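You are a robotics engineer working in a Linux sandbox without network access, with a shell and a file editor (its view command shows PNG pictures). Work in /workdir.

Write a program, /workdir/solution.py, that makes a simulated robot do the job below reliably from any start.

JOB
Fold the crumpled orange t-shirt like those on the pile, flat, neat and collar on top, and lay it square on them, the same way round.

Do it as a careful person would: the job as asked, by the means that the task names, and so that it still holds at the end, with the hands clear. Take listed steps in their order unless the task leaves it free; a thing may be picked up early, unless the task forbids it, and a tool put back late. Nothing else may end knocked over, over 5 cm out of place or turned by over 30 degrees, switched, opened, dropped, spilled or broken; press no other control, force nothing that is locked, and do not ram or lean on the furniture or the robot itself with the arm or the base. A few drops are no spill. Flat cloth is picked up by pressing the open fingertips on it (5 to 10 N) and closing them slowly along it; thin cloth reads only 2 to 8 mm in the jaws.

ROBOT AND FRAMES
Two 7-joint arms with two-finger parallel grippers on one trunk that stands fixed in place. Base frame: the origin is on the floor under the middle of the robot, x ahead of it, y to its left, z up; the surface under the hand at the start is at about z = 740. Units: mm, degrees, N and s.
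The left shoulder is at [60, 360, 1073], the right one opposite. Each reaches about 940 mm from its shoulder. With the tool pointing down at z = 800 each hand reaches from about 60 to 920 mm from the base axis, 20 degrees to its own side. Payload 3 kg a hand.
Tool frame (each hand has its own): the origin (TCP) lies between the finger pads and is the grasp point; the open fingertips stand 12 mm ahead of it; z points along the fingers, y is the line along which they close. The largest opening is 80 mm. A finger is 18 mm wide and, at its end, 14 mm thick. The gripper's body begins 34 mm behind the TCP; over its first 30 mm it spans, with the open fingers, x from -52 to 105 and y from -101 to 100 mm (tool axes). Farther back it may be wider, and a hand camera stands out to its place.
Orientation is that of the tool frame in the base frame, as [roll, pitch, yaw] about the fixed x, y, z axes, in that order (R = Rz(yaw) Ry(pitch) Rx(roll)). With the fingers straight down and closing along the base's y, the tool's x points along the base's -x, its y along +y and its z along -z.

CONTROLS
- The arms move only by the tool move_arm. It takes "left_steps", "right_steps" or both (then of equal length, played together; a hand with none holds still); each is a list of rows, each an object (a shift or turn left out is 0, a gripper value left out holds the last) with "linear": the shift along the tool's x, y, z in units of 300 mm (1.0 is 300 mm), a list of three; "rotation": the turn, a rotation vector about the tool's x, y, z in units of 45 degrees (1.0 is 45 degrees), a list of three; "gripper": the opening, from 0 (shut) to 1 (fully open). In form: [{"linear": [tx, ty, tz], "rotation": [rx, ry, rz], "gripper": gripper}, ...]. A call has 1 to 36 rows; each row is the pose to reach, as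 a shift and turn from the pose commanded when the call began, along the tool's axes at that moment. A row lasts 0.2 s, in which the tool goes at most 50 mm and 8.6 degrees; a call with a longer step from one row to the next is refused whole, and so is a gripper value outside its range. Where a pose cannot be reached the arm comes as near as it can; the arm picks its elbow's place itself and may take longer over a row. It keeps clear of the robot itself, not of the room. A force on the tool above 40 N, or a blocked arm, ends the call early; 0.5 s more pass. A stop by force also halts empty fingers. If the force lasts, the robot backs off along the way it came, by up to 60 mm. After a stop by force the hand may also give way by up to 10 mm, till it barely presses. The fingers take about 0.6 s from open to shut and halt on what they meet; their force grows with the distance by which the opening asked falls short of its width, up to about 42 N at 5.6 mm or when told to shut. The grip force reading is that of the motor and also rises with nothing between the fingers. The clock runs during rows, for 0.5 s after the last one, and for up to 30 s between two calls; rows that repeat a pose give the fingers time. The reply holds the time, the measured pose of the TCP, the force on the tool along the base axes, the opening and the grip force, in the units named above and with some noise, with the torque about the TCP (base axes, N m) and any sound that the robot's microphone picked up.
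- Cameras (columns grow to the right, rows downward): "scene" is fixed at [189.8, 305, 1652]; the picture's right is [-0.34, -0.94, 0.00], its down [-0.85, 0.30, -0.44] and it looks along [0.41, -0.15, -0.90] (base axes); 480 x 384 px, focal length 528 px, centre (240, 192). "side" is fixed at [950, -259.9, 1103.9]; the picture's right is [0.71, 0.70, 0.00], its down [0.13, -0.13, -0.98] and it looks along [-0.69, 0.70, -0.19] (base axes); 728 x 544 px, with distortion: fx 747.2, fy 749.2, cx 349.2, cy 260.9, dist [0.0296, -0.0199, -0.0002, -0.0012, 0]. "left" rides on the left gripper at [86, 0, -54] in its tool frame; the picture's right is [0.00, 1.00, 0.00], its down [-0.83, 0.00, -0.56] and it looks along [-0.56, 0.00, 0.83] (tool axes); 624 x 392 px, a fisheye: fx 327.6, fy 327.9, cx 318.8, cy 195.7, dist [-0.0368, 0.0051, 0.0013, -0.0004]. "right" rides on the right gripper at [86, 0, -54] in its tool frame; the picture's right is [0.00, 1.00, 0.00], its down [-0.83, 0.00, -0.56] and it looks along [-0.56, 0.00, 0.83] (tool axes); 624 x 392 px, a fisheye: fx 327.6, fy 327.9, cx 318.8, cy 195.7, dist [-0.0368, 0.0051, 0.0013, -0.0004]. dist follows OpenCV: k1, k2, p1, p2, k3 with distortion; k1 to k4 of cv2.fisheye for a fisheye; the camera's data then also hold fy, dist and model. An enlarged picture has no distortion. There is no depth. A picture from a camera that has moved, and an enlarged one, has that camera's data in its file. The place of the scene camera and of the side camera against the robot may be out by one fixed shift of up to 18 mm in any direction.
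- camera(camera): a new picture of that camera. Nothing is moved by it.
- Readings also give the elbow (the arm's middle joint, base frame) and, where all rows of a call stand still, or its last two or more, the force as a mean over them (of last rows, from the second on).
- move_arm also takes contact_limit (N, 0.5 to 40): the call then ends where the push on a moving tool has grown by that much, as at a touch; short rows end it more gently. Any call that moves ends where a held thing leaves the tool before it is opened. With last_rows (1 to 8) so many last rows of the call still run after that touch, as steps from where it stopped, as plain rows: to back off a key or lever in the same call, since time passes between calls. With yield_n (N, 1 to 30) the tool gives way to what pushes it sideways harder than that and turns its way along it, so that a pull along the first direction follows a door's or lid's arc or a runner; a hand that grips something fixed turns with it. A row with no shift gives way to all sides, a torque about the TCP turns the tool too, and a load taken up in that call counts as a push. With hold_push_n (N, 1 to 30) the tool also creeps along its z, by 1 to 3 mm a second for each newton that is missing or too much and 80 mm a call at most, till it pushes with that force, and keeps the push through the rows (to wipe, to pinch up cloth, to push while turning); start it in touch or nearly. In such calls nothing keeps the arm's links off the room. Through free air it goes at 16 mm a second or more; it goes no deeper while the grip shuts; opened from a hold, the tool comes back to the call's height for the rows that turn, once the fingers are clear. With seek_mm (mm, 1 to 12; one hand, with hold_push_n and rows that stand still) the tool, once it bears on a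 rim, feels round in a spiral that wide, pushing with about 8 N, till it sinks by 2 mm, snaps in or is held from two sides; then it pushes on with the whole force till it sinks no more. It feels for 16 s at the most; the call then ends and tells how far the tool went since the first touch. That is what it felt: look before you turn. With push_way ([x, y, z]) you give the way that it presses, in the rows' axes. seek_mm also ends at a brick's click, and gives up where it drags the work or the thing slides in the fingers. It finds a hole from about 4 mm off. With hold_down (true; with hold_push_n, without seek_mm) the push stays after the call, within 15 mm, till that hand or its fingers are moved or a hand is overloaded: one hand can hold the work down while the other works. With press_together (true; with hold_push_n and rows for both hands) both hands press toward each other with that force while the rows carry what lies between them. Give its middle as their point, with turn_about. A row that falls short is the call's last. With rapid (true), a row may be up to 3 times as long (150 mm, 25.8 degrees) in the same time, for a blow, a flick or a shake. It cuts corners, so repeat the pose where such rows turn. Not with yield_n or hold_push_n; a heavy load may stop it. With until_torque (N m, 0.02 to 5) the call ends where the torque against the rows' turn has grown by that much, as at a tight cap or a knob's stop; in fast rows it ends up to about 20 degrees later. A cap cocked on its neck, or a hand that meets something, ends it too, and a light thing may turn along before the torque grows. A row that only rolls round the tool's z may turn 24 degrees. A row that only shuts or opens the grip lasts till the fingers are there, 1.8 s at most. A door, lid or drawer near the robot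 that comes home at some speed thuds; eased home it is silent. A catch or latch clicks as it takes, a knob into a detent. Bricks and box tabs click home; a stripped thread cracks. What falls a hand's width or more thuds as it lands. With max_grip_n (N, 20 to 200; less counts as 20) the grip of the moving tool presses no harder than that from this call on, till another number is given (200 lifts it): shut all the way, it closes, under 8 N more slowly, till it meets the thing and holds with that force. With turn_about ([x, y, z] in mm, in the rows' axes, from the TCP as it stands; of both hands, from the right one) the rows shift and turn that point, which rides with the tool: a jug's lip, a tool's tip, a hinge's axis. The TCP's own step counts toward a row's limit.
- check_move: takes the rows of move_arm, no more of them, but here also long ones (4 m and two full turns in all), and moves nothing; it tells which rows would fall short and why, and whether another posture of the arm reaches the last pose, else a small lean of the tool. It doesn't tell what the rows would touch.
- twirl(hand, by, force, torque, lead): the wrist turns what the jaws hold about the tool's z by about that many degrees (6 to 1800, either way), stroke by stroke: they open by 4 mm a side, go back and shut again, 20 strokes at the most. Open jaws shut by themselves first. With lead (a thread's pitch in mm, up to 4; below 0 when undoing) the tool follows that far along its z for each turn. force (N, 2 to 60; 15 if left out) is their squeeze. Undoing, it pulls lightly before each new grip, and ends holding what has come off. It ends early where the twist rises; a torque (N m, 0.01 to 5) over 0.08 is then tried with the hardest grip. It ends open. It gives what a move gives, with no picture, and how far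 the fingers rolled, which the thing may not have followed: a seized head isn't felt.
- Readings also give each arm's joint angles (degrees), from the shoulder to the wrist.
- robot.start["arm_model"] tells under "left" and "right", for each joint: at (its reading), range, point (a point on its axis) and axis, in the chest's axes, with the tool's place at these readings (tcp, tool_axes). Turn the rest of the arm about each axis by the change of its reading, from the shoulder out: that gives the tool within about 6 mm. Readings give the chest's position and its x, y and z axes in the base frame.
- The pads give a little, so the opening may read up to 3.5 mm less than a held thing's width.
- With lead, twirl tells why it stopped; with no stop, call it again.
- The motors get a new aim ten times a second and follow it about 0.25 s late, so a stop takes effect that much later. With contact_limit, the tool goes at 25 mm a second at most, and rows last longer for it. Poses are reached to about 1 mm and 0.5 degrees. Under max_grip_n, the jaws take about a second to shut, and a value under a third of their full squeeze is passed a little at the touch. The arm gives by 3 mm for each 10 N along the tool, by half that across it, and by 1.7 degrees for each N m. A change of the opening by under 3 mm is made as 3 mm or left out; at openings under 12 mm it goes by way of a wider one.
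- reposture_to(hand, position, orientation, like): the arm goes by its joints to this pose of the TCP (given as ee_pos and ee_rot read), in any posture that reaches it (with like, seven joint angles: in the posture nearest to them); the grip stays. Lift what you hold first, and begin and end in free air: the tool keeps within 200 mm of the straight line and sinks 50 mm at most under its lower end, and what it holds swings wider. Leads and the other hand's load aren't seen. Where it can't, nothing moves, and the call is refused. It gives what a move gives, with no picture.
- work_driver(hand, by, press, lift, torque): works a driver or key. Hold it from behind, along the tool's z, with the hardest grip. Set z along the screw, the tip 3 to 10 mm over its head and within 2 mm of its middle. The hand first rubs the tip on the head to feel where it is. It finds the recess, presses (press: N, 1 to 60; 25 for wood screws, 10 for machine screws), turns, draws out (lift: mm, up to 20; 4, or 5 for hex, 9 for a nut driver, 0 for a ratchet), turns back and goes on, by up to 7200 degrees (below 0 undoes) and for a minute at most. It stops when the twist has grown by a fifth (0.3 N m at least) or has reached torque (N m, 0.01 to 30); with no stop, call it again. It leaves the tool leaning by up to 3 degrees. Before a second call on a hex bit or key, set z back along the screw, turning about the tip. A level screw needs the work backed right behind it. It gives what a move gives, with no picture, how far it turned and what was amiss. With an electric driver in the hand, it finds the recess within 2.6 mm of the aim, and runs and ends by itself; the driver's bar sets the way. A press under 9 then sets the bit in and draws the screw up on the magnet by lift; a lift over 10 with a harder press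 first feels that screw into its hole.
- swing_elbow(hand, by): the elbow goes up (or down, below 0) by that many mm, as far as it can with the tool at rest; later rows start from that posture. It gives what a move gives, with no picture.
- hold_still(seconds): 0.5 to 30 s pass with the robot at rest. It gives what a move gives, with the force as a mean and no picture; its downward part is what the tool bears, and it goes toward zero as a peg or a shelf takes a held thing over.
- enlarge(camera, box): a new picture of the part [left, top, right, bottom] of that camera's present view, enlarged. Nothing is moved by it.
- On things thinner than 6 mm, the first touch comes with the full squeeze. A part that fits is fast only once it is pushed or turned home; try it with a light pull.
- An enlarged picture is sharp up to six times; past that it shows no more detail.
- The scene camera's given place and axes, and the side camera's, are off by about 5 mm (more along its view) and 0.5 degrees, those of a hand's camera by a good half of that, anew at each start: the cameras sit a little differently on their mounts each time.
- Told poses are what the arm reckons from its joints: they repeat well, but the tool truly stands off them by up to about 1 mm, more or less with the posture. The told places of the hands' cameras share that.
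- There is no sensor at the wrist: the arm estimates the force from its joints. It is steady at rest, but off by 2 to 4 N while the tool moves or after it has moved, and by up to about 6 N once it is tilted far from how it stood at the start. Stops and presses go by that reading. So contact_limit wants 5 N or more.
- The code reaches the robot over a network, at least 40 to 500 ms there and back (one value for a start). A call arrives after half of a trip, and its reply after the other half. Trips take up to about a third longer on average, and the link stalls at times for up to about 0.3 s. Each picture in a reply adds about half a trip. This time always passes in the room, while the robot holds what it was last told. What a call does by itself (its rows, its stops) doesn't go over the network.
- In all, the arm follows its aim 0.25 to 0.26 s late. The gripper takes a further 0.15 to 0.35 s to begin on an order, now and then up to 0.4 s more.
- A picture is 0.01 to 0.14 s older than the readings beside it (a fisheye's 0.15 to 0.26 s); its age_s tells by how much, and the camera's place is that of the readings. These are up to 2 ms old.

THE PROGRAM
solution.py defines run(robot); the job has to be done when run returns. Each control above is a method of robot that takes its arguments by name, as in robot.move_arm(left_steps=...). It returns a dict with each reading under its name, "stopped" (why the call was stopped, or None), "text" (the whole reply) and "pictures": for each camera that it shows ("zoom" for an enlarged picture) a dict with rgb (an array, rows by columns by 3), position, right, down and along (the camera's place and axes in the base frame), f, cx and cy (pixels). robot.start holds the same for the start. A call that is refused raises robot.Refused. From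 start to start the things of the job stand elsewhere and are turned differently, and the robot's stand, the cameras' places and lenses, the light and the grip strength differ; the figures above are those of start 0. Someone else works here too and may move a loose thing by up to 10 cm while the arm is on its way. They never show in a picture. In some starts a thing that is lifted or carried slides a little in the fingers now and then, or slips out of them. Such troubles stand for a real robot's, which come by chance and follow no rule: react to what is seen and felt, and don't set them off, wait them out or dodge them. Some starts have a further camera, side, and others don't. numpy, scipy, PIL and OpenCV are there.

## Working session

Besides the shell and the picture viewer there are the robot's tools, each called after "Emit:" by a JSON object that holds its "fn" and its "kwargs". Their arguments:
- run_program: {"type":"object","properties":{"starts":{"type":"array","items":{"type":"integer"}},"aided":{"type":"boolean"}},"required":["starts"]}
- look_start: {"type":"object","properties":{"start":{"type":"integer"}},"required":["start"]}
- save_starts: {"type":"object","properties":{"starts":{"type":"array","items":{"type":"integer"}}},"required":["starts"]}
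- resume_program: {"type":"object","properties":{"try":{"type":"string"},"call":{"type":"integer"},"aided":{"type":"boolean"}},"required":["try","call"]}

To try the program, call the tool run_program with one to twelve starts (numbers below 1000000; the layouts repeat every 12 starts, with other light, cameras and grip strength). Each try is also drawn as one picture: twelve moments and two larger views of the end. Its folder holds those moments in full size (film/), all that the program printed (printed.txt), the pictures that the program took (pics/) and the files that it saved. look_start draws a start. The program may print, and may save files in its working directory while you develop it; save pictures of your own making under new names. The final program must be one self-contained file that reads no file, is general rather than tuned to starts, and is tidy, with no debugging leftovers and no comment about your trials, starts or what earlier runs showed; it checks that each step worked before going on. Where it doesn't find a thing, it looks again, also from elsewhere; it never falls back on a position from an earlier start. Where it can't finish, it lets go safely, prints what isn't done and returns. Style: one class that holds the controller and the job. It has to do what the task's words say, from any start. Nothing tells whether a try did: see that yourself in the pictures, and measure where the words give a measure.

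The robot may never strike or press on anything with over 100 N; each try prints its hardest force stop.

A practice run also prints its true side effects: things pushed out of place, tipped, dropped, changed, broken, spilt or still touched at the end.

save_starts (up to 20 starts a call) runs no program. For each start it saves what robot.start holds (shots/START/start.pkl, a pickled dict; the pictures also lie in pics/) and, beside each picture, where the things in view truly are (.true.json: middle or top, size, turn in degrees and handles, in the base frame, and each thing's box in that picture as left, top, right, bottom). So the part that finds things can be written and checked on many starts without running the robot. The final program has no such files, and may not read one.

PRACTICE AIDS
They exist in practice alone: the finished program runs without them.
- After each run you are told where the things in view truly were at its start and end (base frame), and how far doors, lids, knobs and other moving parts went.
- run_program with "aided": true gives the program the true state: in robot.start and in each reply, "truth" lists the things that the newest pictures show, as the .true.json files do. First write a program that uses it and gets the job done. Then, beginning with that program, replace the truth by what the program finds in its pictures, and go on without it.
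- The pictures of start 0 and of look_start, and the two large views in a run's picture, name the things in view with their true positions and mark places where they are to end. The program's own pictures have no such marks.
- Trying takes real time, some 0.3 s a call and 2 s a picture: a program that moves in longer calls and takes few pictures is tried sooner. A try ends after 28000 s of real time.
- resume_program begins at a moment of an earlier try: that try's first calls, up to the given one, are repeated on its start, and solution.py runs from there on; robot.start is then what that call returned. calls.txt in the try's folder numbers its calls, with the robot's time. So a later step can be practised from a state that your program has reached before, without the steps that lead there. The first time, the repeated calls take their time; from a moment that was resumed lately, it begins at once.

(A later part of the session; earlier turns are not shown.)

View /workdir/tmp/c.png

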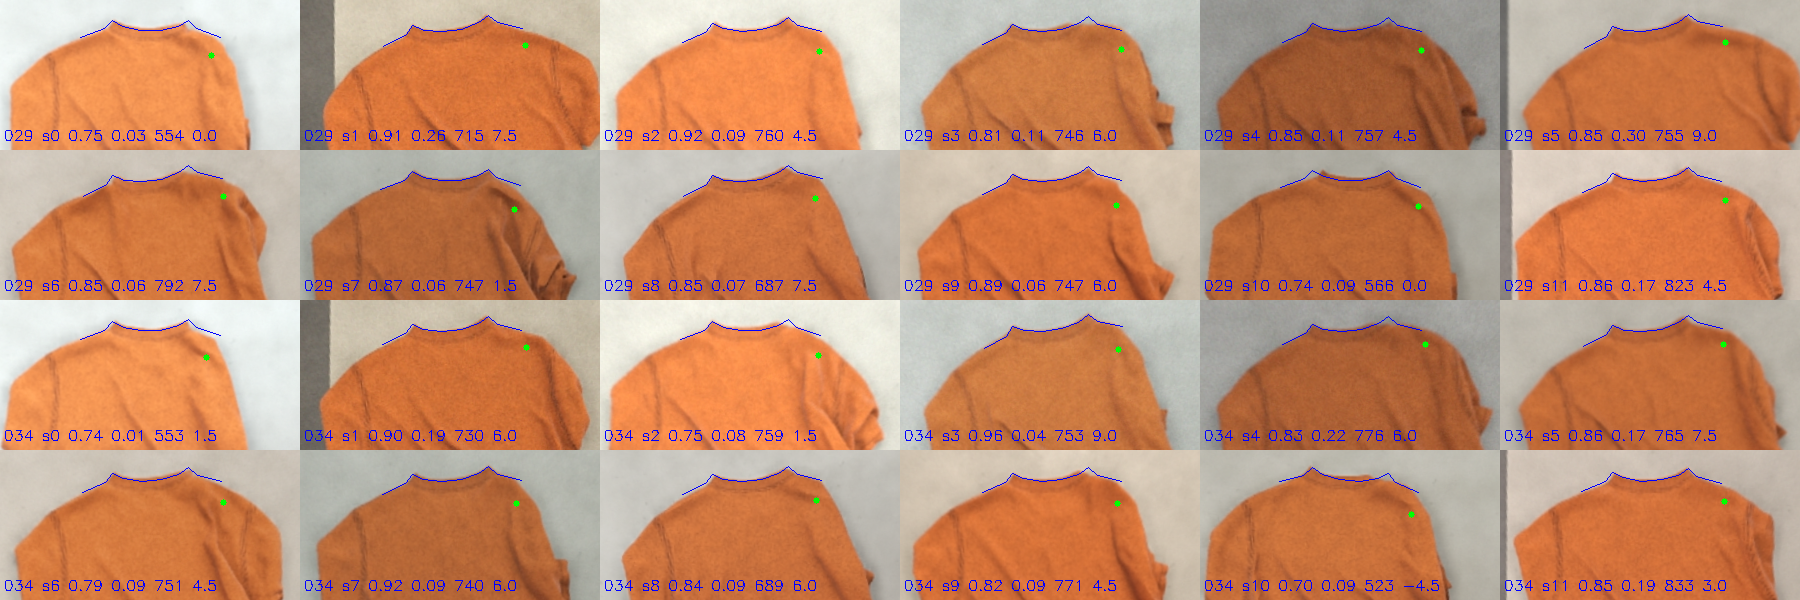

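```bash
cd /workdir && wc -l main.py && sed -n 1,420p main.py
```

```text
1061 main.py
"""Fold a crumpled orange t-shirt and lay it on the pile of folded ones."""
import re

import cv2
import numpy as np
from scipy.spatial.transform import Rotation

HANDS = ("left", "right")

# The robot (mm, degrees).
SHOULDER = {"left": np.array([60.0, 360.0, 1073.0]), "right": np.array([60.0, -360.0, 1073.0])}
UPPER_ARM, FOREARM, WRIST_OFFSET, TOOL_LENGTH = 327.0, 393.0, 88.0, 207.6
WRIST_RANGE = (270.0, 708.0)
YAW_RANGE = {"left": np.array([-200.0, 110.0]), "right": np.array([-110.0, 200.0])}
FINGERTIP = 12.0
FINGERS_DOWN = Rotation.from_matrix(np.diag([-1.0, 1.0, -1.0]))
TABLE_Z = 740.0

# The map of the table.
CELL = 2.0
MAP_X, MAP_Y = np.meshgrid(np.arange(1200.0, 150.0, -CELL), np.arange(1050.0, -1050.0, -CELL), indexing="ij")

# The shirt.
HALF_WIDTH, LENGTH, SLEEVE = 240.0, 670.0, 125.0
COLLAR = [(-34, 140), (-17, 92), (0, 76), (-12, 55), (-20, 20), (-20, -20), (-12, -55), (0, -76), (-17, -92), (-34, -140)]
FLANK = [(-34, -140), (-60, -212), (-172, -368), (-292, -292), (-278, -243), (-400, -243)]
SLEEVE_TIP = 360.0

# The folds.
PINCH, WIDE_PINCH = 44.0, 54.0
WIDTH_AT_CHEST, WIDTH_AT_HEM = 278.0, 268.0
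HEM_BITE, PACKET_BITE, INSET = 40.0, 63.0, 30.0

# The pile, measured from its middle toward the collar.
PILE_HEIGHT, HANGING = 39.0, 75.0
LANDING, PRINT_AT, PRINT_TO_GRIP = 28.0, 15.0, 128.0
MOST_STEPS, MOST_FLIPS = 24, 8


class Setback(Exception):
    """A step did not work."""


def unit(degrees):
    return np.array([np.cos(np.radians(degrees)), np.sin(np.radians(degrees))])


def heading(vector):
    return np.degrees(np.arctan2(vector[1], vector[0]))


def nearest_turn(angle, to, period=360.0):
    return to + (angle - to + period / 2) % period - period / 2


def middling(values):
    values = values[np.isfinite(values)]
    return np.median(values) if len(values) else np.nan


def place(xy, height, yaw, lean=(0.0, 0.0)):
    """A hand pose: fingertips `height` over the table at xy, turned by yaw, leaning by degrees along x and y."""
    return np.array([xy[0], xy[1], TABLE_Z + FINGERTIP + height, yaw, lean[0], lean[1]], float)


def raised(pose, up):
    return pose + [0, 0, up, 0, 0, 0]


def cells(points):
    points = np.asarray(points, float)
    return np.round(np.stack([MAP_Y[0, 0] - points[..., 1], MAP_X[0, 0] - points[..., 0]], -1) / CELL).astype(np.int32)


def sample(grid, points):
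    at = cells(points)
    return grid[np.clip(at[..., 1], 0, grid.shape[0] - 1), np.clip(at[..., 0], 0, grid.shape[1] - 1)]


def points_of(mask):
    return np.stack([MAP_X[mask], MAP_Y[mask]], -1)


def area_of(mask):
    return np.count_nonzero(mask) * CELL ** 2


def outline_of(mask):
    contours = cv2.findContours(mask.astype(np.uint8), cv2.RETR_EXTERNAL, cv2.CHAIN_APPROX_NONE)[0]
    column, row = max(contours, key=cv2.contourArea)[:, 0].T
    return np.stack([MAP_X[row, column], MAP_Y[row, column]], -1)


def dotted(corners, step):
    corners = np.asarray(corners, float)
    way = np.concatenate([[0], np.cumsum(np.linalg.norm(np.diff(corners, axis=0), axis=1))])
    return np.column_stack([np.interp(np.arange(0, way[-1], step), way, column) for column in corners.T])


def disc(radius):
    size = 2 * int(round(radius / CELL)) + 1
    return cv2.getStructuringElement(cv2.MORPH_ELLIPSE, (size, size))


def blobs(mask, least_area=8000.0):
    """The connected parts of a mask with their holes filled, largest first."""
    mask = cv2.morphologyEx(mask.astype(np.uint8), cv2.MORPH_OPEN, disc(2))
    contours = cv2.findContours(mask, cv2.RETR_EXTERNAL, cv2.CHAIN_APPROX_NONE)[0]
    return [cv2.drawContours(np.zeros_like(mask), [c], 0, 1, -1) > 0
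            for c in sorted(contours, key=cv2.contourArea, reverse=True) if cv2.contourArea(c) * CELL ** 2 > least_area]


class Frame:
    """Coordinates on the table: s along a heading (hem to collar), w to the left of it."""

    def __init__(self, origin, angle):
        self.origin, self.angle = np.asarray(origin, float), angle
        self.axes = np.array([unit(angle), unit(angle + 90)])

    def at(self, s, w):
        return self.origin + np.stack(np.broadcast_arrays(s, w), -1) @ self.axes

    def of(self, points):
        return ((np.asarray(points) - self.origin) @ self.axes.T).T

    def of_map(self):
        return self.of(np.dstack([MAP_X.T, MAP_Y.T]))


class ShirtFolder:
    def __init__(self, robot):
        self.robot = robot
        self.state = robot.start
        self.aim = {hand: self.measured(hand, 0.0) for hand in HANDS}
        self.holding = set()
        self.face_down, self.flips, self.smoothed = False, 0, False
        self.pile = self.pile_home = None
        self.right_edge = -np.inf

    def note(self, *what):
        pass

    # ---------------------------------------------------------------- motion

    def measured(self, hand, yaw_near):
        turn = Rotation.from_euler("xyz", self.state[hand + "_ee_rot"], degrees=True)
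        fingers = turn.apply([0, 0, 1])
        lean = np.degrees(np.arccos(np.clip(-fingers[2], -1, 1))) * unit(heading(fingers))
        yaw = (self.attitude(0.0, lean).inv() * turn).as_rotvec(degrees=True)[2]
        return np.array([*self.state[hand + "_ee_pos"], nearest_turn(-yaw, yaw_near), *lean])

    @staticmethod
    def attitude(yaw, lean):
        tilt = Rotation.from_rotvec([lean[1], -lean[0], 0.0], degrees=True)
        return tilt * Rotation.from_euler("z", yaw, degrees=True) * FINGERS_DOWN

    def wrist_miss(self, hand, position, leans):
        """For each lean, how far the wrist is out of its range, or so near that the elbow backs out past the table's end."""
        size = np.radians(np.linalg.norm(leans, axis=1))
        fingers = np.column_stack([np.radians(leans) * np.sinc(size / np.pi)[:, None], -np.cos(size)])
        flange = position - SHOULDER[hand] - TOOL_LENGTH * fingers
        across = flange - np.sum(flange * fingers, axis=1, keepdims=True) * fingers
        x, y, z = (flange - WRIST_OFFSET * across / np.linalg.norm(across, axis=1, keepdims=True)).T
        reach = np.sqrt(x ** 2 + y ** 2 + z ** 2)
        due = np.clip(reach, *WRIST_RANGE)
        rise = np.arcsin(z / reach) + np.arccos((UPPER_ARM ** 2 + due ** 2 - FOREARM ** 2) / (2 * UPPER_ARM * due))
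        elbow_y = SHOULDER[hand][1] + UPPER_ARM * np.cos(rise) * y / np.hypot(x, y)
        return np.abs(reach - due) + np.maximum(self.right_edge - 55 - elbow_y, 0)

    def reaching(self, hand, pose):
        """The pose with the least extra lean that brings the wrist into its range, and by how much it still misses."""
        azimuth = heading(pose[:3] - SHOULDER[hand])
        extra = np.arange(-50.0, 90.0, 0.25)
        leans = pose[4:] + extra[:, None] * unit(azimuth)
        miss = self.wrist_miss(hand, pose[:3], leans)
        best = np.argmin(miss + 0.2 * np.abs(extra))
        return np.array([*pose[:3], np.clip(pose[3], *(azimuth + YAW_RANGE[hand])), *leans[best]]), miss[best]

    def seated(self, hand, pose, most_turn=60):
        """The pose brought into reach by turning it and leaning it about its closing line, or None."""
        turn, extra = (grid.ravel() for grid in np.meshgrid(np.arange(-most_turn, most_turn + 1, 3), np.arange(-36, 37)))
        across = unit(pose[3] + turn).T
        leans = np.linalg.norm(pose[4:]) * unit(heading(pose[4:]) + turn).T + extra[:, None] * across
        lean = np.sum(leans * across, axis=1)
        aside = np.abs(extra * (across @ unit(heading(pose[:3] - SHOULDER[hand]) + 90)))
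        # Past these leans the camera or the gripper's body meets the table.
        possible = (self.wrist_miss(hand, pose[:3], leans) < 0.5) & (-36 <= lean) & (lean <= 22)
        best = np.argmin(np.where(possible, np.abs(turn) + 0.5 * np.abs(extra) + 4 * np.maximum(aside - 5, 0), np.inf))
        return np.array([*pose[:3], pose[3] + turn[best], *leans[best]]) if possible.any() else None

    def farthest_x(self, hand, y, height):
        return next((x for x in np.arange(1000.0, 400.0, -10.0) if self.reaching(hand, place((x, y), height, 0))[1] < 0.5), 400.0)

    def move(self, ways, speed=48.0, ease=1, opening=None, **options):
        """Take the hands through their lists of poses, in step with each other."""
        ways = {hand: np.vstack([self.aim[hand], way]) for hand, way in ways.items()}
        legs = len(next(iter(ways.values()))) - 1

        def along(hand, times):
            way = ways[hand]
            poses = np.column_stack([np.interp(times, np.arange(legs + 1), column) for column in way.T])
            return np.array([self.reaching(hand, pose)[0] for pose in poses])

        fine = np.linspace(0, legs, 16 * legs + 1)
        cost = np.full(len(fine) - 1, 1e-3)
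        for hand in ways:
            step = np.diff(along(hand, fine), axis=0)
            cost = np.maximum.reduce([cost, np.linalg.norm(step[:, :3], axis=1) / speed, np.linalg.norm(step[:, 3:], axis=1) / 7.5])
        total = np.concatenate([[0], np.cumsum(cost)])
        if ease > 1:
            marks = np.linspace(0, total[-1], int(np.ceil(total[-1])) + 1)
            marks = np.convolve(np.pad(marks, ease - 1, mode="edge"), np.ones(ease) / ease, "valid")[1:]
        else:
            marks = np.concatenate([np.linspace(a, b, int(np.ceil(b - a)) + 1)[1:] for a, b in zip(total[:-1:16], total[16::16])])
        return self.play({hand: along(hand, np.interp(marks, total, fine)) for hand in ways}, opening, **options)

    def play(self, rows, opening=None, jolts=0, **options):
        """Run the rows; so many times, they go on after a passing jolt or a halt near the other arm."""
        rows = {hand: np.vstack([self.aim[hand], poses]) for hand, poses in rows.items()}
        steps = [np.diff(poses, axis=0) for poses in rows.values()]
        parts = np.max([np.maximum(np.linalg.norm(d[:, :3], axis=1) / 49.5, np.linalg.norm(d[:, 3:], axis=1) / 8.2) for d in steps], axis=0)
        times = np.concatenate([i + np.arange(1, n + 1) / n for i, n in enumerate(np.floor(parts).astype(int) + 1)])
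        rows = {hand: np.column_stack([np.interp(times, np.arange(len(poses)), c) for c in poses.T]) for hand, poses in rows.items()}
        openings = np.broadcast_to(opening, len(parts))[np.ceil(times).astype(int) - 1]
        first = 0
        while first < len(times):
            going = "right" in rows and np.linalg.norm(rows["right"][-1, :3] - self.aim["right"][:3]) > 105
            last = first + (3 if going and not self.tuck_elbow() else 36)
            steps = {hand + "_steps": [self.row(hand, *row) for row in zip(poses[first:last], openings[first:])] for hand, poses in rows.items()}
            self.state = self.robot.move_arm(**steps, **options)
            short = False
            for hand, poses in rows.items():
                goal = poses[first:last][-1]
                here = self.measured(hand, (goal[3] + self.aim[hand][3]) / 2)
                miss = np.linalg.norm(here[:3] - goal[:3])
                astray = miss > 7 or np.linalg.norm(here[3:] - goal[3:]) > 3 or "hand out of reach" in self.state["text"]
                self.aim[hand] = here if astray or self.state["stopped"] else goal
                short |= miss > 15
            self.note("move")
            for hand in self.holding:
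                if self.state[hand + "_opening"] < 0.8:
                    raise Setback("the shirt slipped from the %s hand" % hand)
            jolt = re.search(r"row (\d+).*(passed its limit|(meet|near) the other arm)", self.state["text"])
            if jolt and jolts and max(np.linalg.norm(self.state[hand + "_contact_force"]) for hand in rows) < 14:
                rest = min(first + int(jolt[1]), len(times)) - 1
                return self.play({hand: poses[rest:] for hand, poses in rows.items()}, openings[rest:], jolts - 1, **options)
            if short or self.state["stopped"]:
                return False
            first = last
        return True

    def tuck_elbow(self):
        """Raise the right elbow if it has dodged out to the side, where it could meet the room; tells whether it is up."""
        def out():
            flange = self.aim["right"][:2] - TOOL_LENGTH * np.radians(self.aim["right"][4:])
            shoulder = SHOULDER["right"][:2]
            return (self.state["right_elbow"][:2] - shoulder) @ unit(heading(flange - shoulder) - 90) > 45
        if out():
            self.state = self.robot.swing_elbow(hand="right", by=300)
            self.note("swing")
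            self.note("move")
        return not out()

    def row(self, hand, pose, opening):
        start = self.aim[hand]
        back = self.attitude(start[3], start[4:]).inv()
        row = {"linear": (back.apply(pose[:3] - start[:3]) / 300).tolist(),
               "rotation": ((back * self.attitude(pose[3], pose[4:])).as_rotvec(degrees=True) / 45).tolist()}
        if opening is not None:
            row["gripper"] = float(opening) / 80
        return row

    def shifted(self, hand, xy=(0.0, 0.0), up=0.0):
        return self.aim[hand] + [xy[0], xy[1], up, 0, 0, 0]

    def carry(self, ways, speed=48.0, ease=1):
        if not self.move(ways, speed, ease, jolts=2):
            raise Setback("an arm could not follow its way")

    @staticmethod
    def aside(hand, pose):
        """The pose from which a hand slips in under the other arm; elsewhere, the pose itself."""
        other = SHOULDER[hand][:2] * [1, -1]
        return pose - [0, np.sign(other[1]) * 1.5 * max(400 - np.linalg.norm(pose[:2] - other), 0), 0, 0, 0, 0]

    def rise(self, hands, height):
        low = [hand for hand in hands if self.aim[hand][2] < TABLE_Z + height]
        if low:
            self.move({hand: [self.shifted(hand, up=TABLE_Z + height - self.aim[hand][2])] for hand in low})

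    def travel(self, poses, opening):
        """Take empty hands through free air to their poses, and leave their elbows upright."""
        self.rise(poses, 70)
        self.move({hand: [self.aside(hand, self.aim[hand]), self.aside(hand, pose), pose] for hand, pose in poses.items()}, ease=2, opening=opening)
        for hand, pose in poses.items():
            pose = self.reaching(hand, pose)[0]
            if abs(self.twist(hand)) > 25 or np.linalg.norm(self.aim[hand] - pose) > 10:
                side, azimuth = (1 if hand == "right" else -1), heading(pose[:3] - SHOULDER[hand])
                self.reposture(hand, pose, [side * azimuth, 20, 0, 100, 0, 60, side * (azimuth - pose[3])])

    def twist(self, hand):
        return self.state[hand + "_joint angles"][2]

    def twist_right_arm(self, twist):
        """Twist the upper arm, with the hand at rest."""
        change = twist - self.twist("right")
        self.reposture("right", self.aim["right"], np.add(self.state["right_joint angles"], [-change, 0, change, 0, 0, 0, 0]).tolist())

    def reposture(self, hand, pose, like):
        orientation = self.attitude(pose[3], pose[4:]).as_euler("xyz", degrees=True)
        try:
            self.state = self.robot.reposture_to(hand=hand, position=pose[:3].tolist(), orientation=orientation.tolist(), like=like)
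        except self.robot.Refused as no:
            self.note("refused", str(no))
            return
        self.aim[hand] = self.measured(hand, pose[3])
        self.note("move")

    def press(self, poses, opening, thickness, force, scooping):
        """Set the open fingertips on the cloth that lies at these poses, with about that force."""
        poses = {hand: self.seated(hand, pose) for hand, pose in poses.items()}
        if any(pose is None for pose in poses.values()):
            raise Setback("the shirt lies out of reach")
        self.travel({hand: raised(pose, thickness + 60) for hand, pose in poses.items()}, opening)
        for hand, pose in poses.items():
            self.check_in_place(hand, pose)
            if scooping:
                pose[:2] = self.over_corner(hand, opening)
        self.carry({hand: [raised(pose, thickness)] for hand, pose in poses.items()}, 30)
        free = set(poses)
        for _ in range(4):
            arrived = self.move({hand: [raised(poses[hand], 0.4)] for hand in free}, speed=2.5, contact_limit=8)
            free = {hand for hand in free if not arrived and hand not in (self.state["stopped"] or "")}
            if not free:
                break
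        else:
            raise Setback("a hand could not get down to the shirt")
        rows = {hand: self.shifted(hand, up=self.state[hand + "_ee_pos"][2] - 0.3 * force - self.aim[hand][2]) for hand in poses}
        for hand in poses if scooping else ():
            # While the inner finger bears on the cloth, the outer one dips to just above the table.
            tips = Rotation.from_euler("xyz", self.state[hand + "_ee_rot"], degrees=True).apply(
                [[x, y * (opening / 2 + 14), FINGERTIP] for x in (-9, 9) for y in (-1, 1)])
            gap = self.state[hand + "_ee_pos"][2] + tips[tips[:, :2] @ self.closing(hand) < 0, 2].min() - TABLE_Z
            dip = np.clip((gap - 2.2) / (opening + 14), -0.03, 0.18)
            self.note("dip", hand, gap)
            rows[hand] += [0, 0, 0.3 * force * (gap < 1.2) - dip * opening / 2, 0, *np.degrees(dip) * self.closing(hand)]
        self.play({hand: [row] for hand, row in rows.items()})

    def closing(self, hand):
        """The way along the hand's closing line that leads into the shirt."""
        line = unit(self.aim[hand][3] + 90)
        return line * np.sign(line @ (self.middle - self.aim[hand][:2]))

    def pinch(self, grips, opening=PINCH, thickness=12.0, force=9.0, least=1.0, sweep=0.0):
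        """Gather the cloth between the fingers; a hand that catches too little tries again farther in."""
        for _ in range(3):
            self.press(grips, opening, thickness, force, sweep > 0)
            if sweep:
                shifts = sweep * (opening / 2 - 4) * np.array([0, 0.1, 0.3, 0.5, 0.7, 0.9, 1])
                self.play({hand: [self.shifted(hand, shift * self.closing(hand)) for shift in shifts] for hand in grips},
                          opening * np.array([0.85, 0.7, 0.55, 0.4, 0.28, 0, 0]), jolts=1)
            else:
                self.play({hand: [self.aim[hand]] for hand in grips}, opening / 2)
            self.play({hand: [self.aim[hand]] for hand in grips}, 0.0, jolts=2)
            self.holding |= {hand for hand in grips if self.state[hand + "_opening"] >= least}
            grips = {hand: pose + [*14 * unit(heading(self.middle - pose[:2])), 0, 0, 0, 0]
                     for hand, pose in grips.items() if hand not in self.holding}
            if not grips:
                return
            self.move({hand: [self.shifted(hand, up=4)] for hand in grips})
            self.let_go(grips)
        raise Setback("a hand could not catch the cloth")

    def let_go(self, hands, sweep=(0.0, 0.0), opening=40.0):
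        """Open the hands, sweep the gathered cloth flat and rise."""
        self.holding -= set(hands)
        self.play({hand: [self.aim[hand]] for hand in hands}, opening)
        ways = {}
        for hand in hands:
            # The sweep ends where the hand would have to lean its body into the cloth.
            for part in np.linspace(sweep, (0, 0), 9):
                if np.linalg.norm(self.reaching(hand, self.shifted(hand, part))[0][4:] - self.aim[hand][4:]) < 9:
                    break
            ways[hand] = [self.shifted(hand, part), self.shifted(hand, 1.3 * part, 80)]
        self.move(ways, speed=25)

    def put_down(self):
        """Set down on the table whatever is still held, and lift the empty hands clear."""
        held, self.holding = self.holding, set()
        self.rise(HANDS, 170)
        if held:
            shift = self.work + [30, LENGTH / 2] - np.mean([self.aim[hand][:2] for hand in HANDS], axis=0)
            self.move({hand: [self.shifted(hand, shift)] for hand in HANDS}, 30)
            self.move({hand: [self.shifted(hand, (-60, 0), TABLE_Z + 100 - self.aim[hand][2])] for hand in held}, 30)
            self.let_go(held)

    # ---------------------------------------------------------------- seeing

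    @staticmethod
    def laid_flat(picture, height):
        rays = np.dstack([MAP_X, MAP_Y, np.full_like(MAP_X, TABLE_Z + height)]).astype(np.float32) - np.float32(picture["position"])
        x, y, z = (rays @ np.float32(picture[axis]) for axis in ("right", "down", "along"))
        radius = np.hypot(x, y) + 1e-6
        angle = np.arctan2(radius, z)
        scale = angle * np.polyval(np.float32([*picture["dist"][::-1], 1]), angle ** 2) / radius
        column = np.float32(picture["f"] * scale * x + picture["cx"] - 0.5)
        row = np.float32(picture["fy"] * scale * y + picture["cy"] - 0.5)
        rows, columns = picture["rgb"].shape[:2]
        seen = (column > 1) & (column < columns - 2) & (row > 1) & (row < rows - 2) & (angle < 1.05)
        # The open fingers hide the sides of the picture's lower part.
        seen &= (y < 0.27 * z) | ((np.abs(x) < 0.32 * z) & (y < 0.55 * z))
        return cv2.remap(picture["rgb"], column, row, cv2.INTER_LINEAR).astype(np.float32), seen * (rays[..., 2] ** 2 / np.sum(rays ** 2, axis=2)) ** 6

    def look(self, spots, height=6.0):
        """Look down with the hands' cameras at their spots (x, y); the result is a colour map of the table."""
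        self.travel({hand: place((x - 60, y), 540, 0, (-15, 0)) for hand, (x, y) in spots.items()}, 80)
        colour = self.glance(spots, height)
        self.cloth = self.orange(colour)
        return colour
```

```bash
cd /workdir; cat tmp/dev.py
```

```text
import time as _time
class _Count:
    def __init__(self, robot): self._r = robot; self.n = 0; self.shirt = None; self.pile = {}
    def __getattr__(self, k):
        v = getattr(self._r, k)
        if k in ("move_arm", "camera", "enlarge", "hold_still", "check_move", "reposture_to", "swing_elbow"):
            def f(**kw):
                self.n += 1
                r = v(**kw)
                if k == "camera":
                    t = r.get("truth")
                    for x in (t.get("things") if isinstance(t, dict) else t) or []:
                        if x["name"] == "orange t-shirt": self.shirt = x
                        else: self.pile[x["centre"][2] > 760] = (x["centre"][:2], x["yaw"])
                if k != "camera":
                    with open("full.txt", "a") as f: print(f"--- #{self.n} {k}", {a: (len(b) if a.endswith("steps") else b) for a, b in kw.items()}, "\n" + r["text"], file=f)
                return r
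            return f
        return v

class Dev(ShirtFolder):
    t0 = _time.time(); k = 0; sn = {}
    def note(self, tag, *what):
        r = self.state
        np.set_printoptions(precision=1, suppress=True, legacy="1.25")
        with open("log.txt", "a") as f:
            if tag == "move":
                tail = [t for t in r["text"].split("chest axes")[1].split("\n")[1:] if t and "so far" not in t and "as much as was asked" not in t]
                tail += [t.replace("out of reach, approached as far as the arm can", "SHORT") for t in r["text"].split("\n") if "out of reach" in t]
                print(f"  #{self.robot.n} t={r['time']} ({_time.time()-self.t0:.0f})", *[f"{s[0]}{np.round(r[s+'_ee_pos'],0).astype(int).tolist()} F{np.round(r[s+'_contact_force']).astype(int).tolist()} o{r[s+'_opening']} j{np.round(r[s+'_joint angles'])[[2,3,5,6]].astype(int).tolist()}".replace(", ", ",") for s in HANDS], *(["!!", tail] if tail else []), file=f)
            elif tag == "snap":
                c = "side" if "side" in self.robot.start["pictures"] else "scene"; Dev.sn[Dev.k] = Dev.sn.get(Dev.k, 0) + 1
                cv2.imwrite(f"snap{Dev.k:02d}_{Dev.sn[Dev.k]}.png", self.robot.camera(camera=c)["pictures"][c]["rgb"][:, :, ::-1])
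            elif tag == "hands":
                Dev.sn[-Dev.k] = Dev.sn.get(-Dev.k, 0) + 1; cv2.imwrite(f"hands{Dev.k:02d}_{Dev.sn[-Dev.k]}.png", np.hstack([self.robot.camera(camera=h)["pictures"][h]["rgb"][:, :, ::-1] for h in HANDS]))
            elif tag == "map":
                Dev.k += 1
                cv2.imwrite(f"map{Dev.k:02d}.png", np.dstack([what[0][:, :, ::-1], 254 + what[1]]).astype(np.uint8))
                x = self.robot.shirt
                print(f"map {Dev.k} after call {self.robot.n}", *([x["top_z"], "own", np.int32(x["own_corners"]).tolist(), "neck", x["neck"], "cor", np.int32(x["corners"]).tolist(), self.robot.pile] if x else []), file=f)
            elif tag == "end":
                for pose in (place(self.pile.at(0, 330), 110, -90, (0, -30)),):
                    self.travel({"right": raised(pose, 200)}, 80); self.move({"right": [pose]})
                    cv2.imwrite("end_side.png", self.robot.camera(camera="right")["pictures"]["right"]["rgb"][:, :, ::-1])
                    self.move({"right": [raised(pose, 200)]})
            else:
                print(tag, *[round(w, 1) if isinstance(w, float) else w for w in what], file=f)

def which_start(robot):
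    p = np.array(robot.start["pictures"]["scene"]["position"])
    k = min(KEYS, key=lambda k: np.linalg.norm(p - KEYS[k]))
    return k if np.linalg.norm(p - KEYS[k]) < 0.3 else None

def run(robot):
    v = VARIANTS.get(which_start(robot), {}) if "scene" in robot.start["pictures"] else {}
    globals().update(v)
    f = Dev(_Count(robot)); f.note("variant", v); f.run()

KEYS = {0: [189.8, 305.0, 1652.0], 1: [279.4, -148.9, 1673.0], 2: [238.5, 26.8, 1648.8], 3: [749.1, -46.3, 1616.7], 4: [425.0, -43.8, 1704.7], 5: [634.1, -5.1, 1641.8], 6: [822.7, -96.6, 1614.4], 7: [231.3, 169.4, 1648.5], 8: [797.5, 203.6, 1639.9], 9: [203.2, -99.7, 1630.9], 10: [298.8, 242.2, 1640.9], 11: [198.1, -272.2, 1630.0], 12: [277.5, 145.9, 1612.4], 13: [547.9, -122.7, 1687.2], 14: [612.8, -87.8, 1595.1], 15: [730.0, -75.6, 1569.9], 16: [323.0, -143.4, 1627.4], 17: [613.2, -101.6, 1604.0], 18: [321.0, 69.0, 1599.9], 19: [467.2, -0.5, 1659.9], 22: [223.1,176.8,1632.3], 24: [490.8,287.1,1631.5], 34: [570.1,291.5,1631.1], 36: [539.3,304.8,1586.7]}
MOST_STEPS = 10
VARIANTS = {}
```

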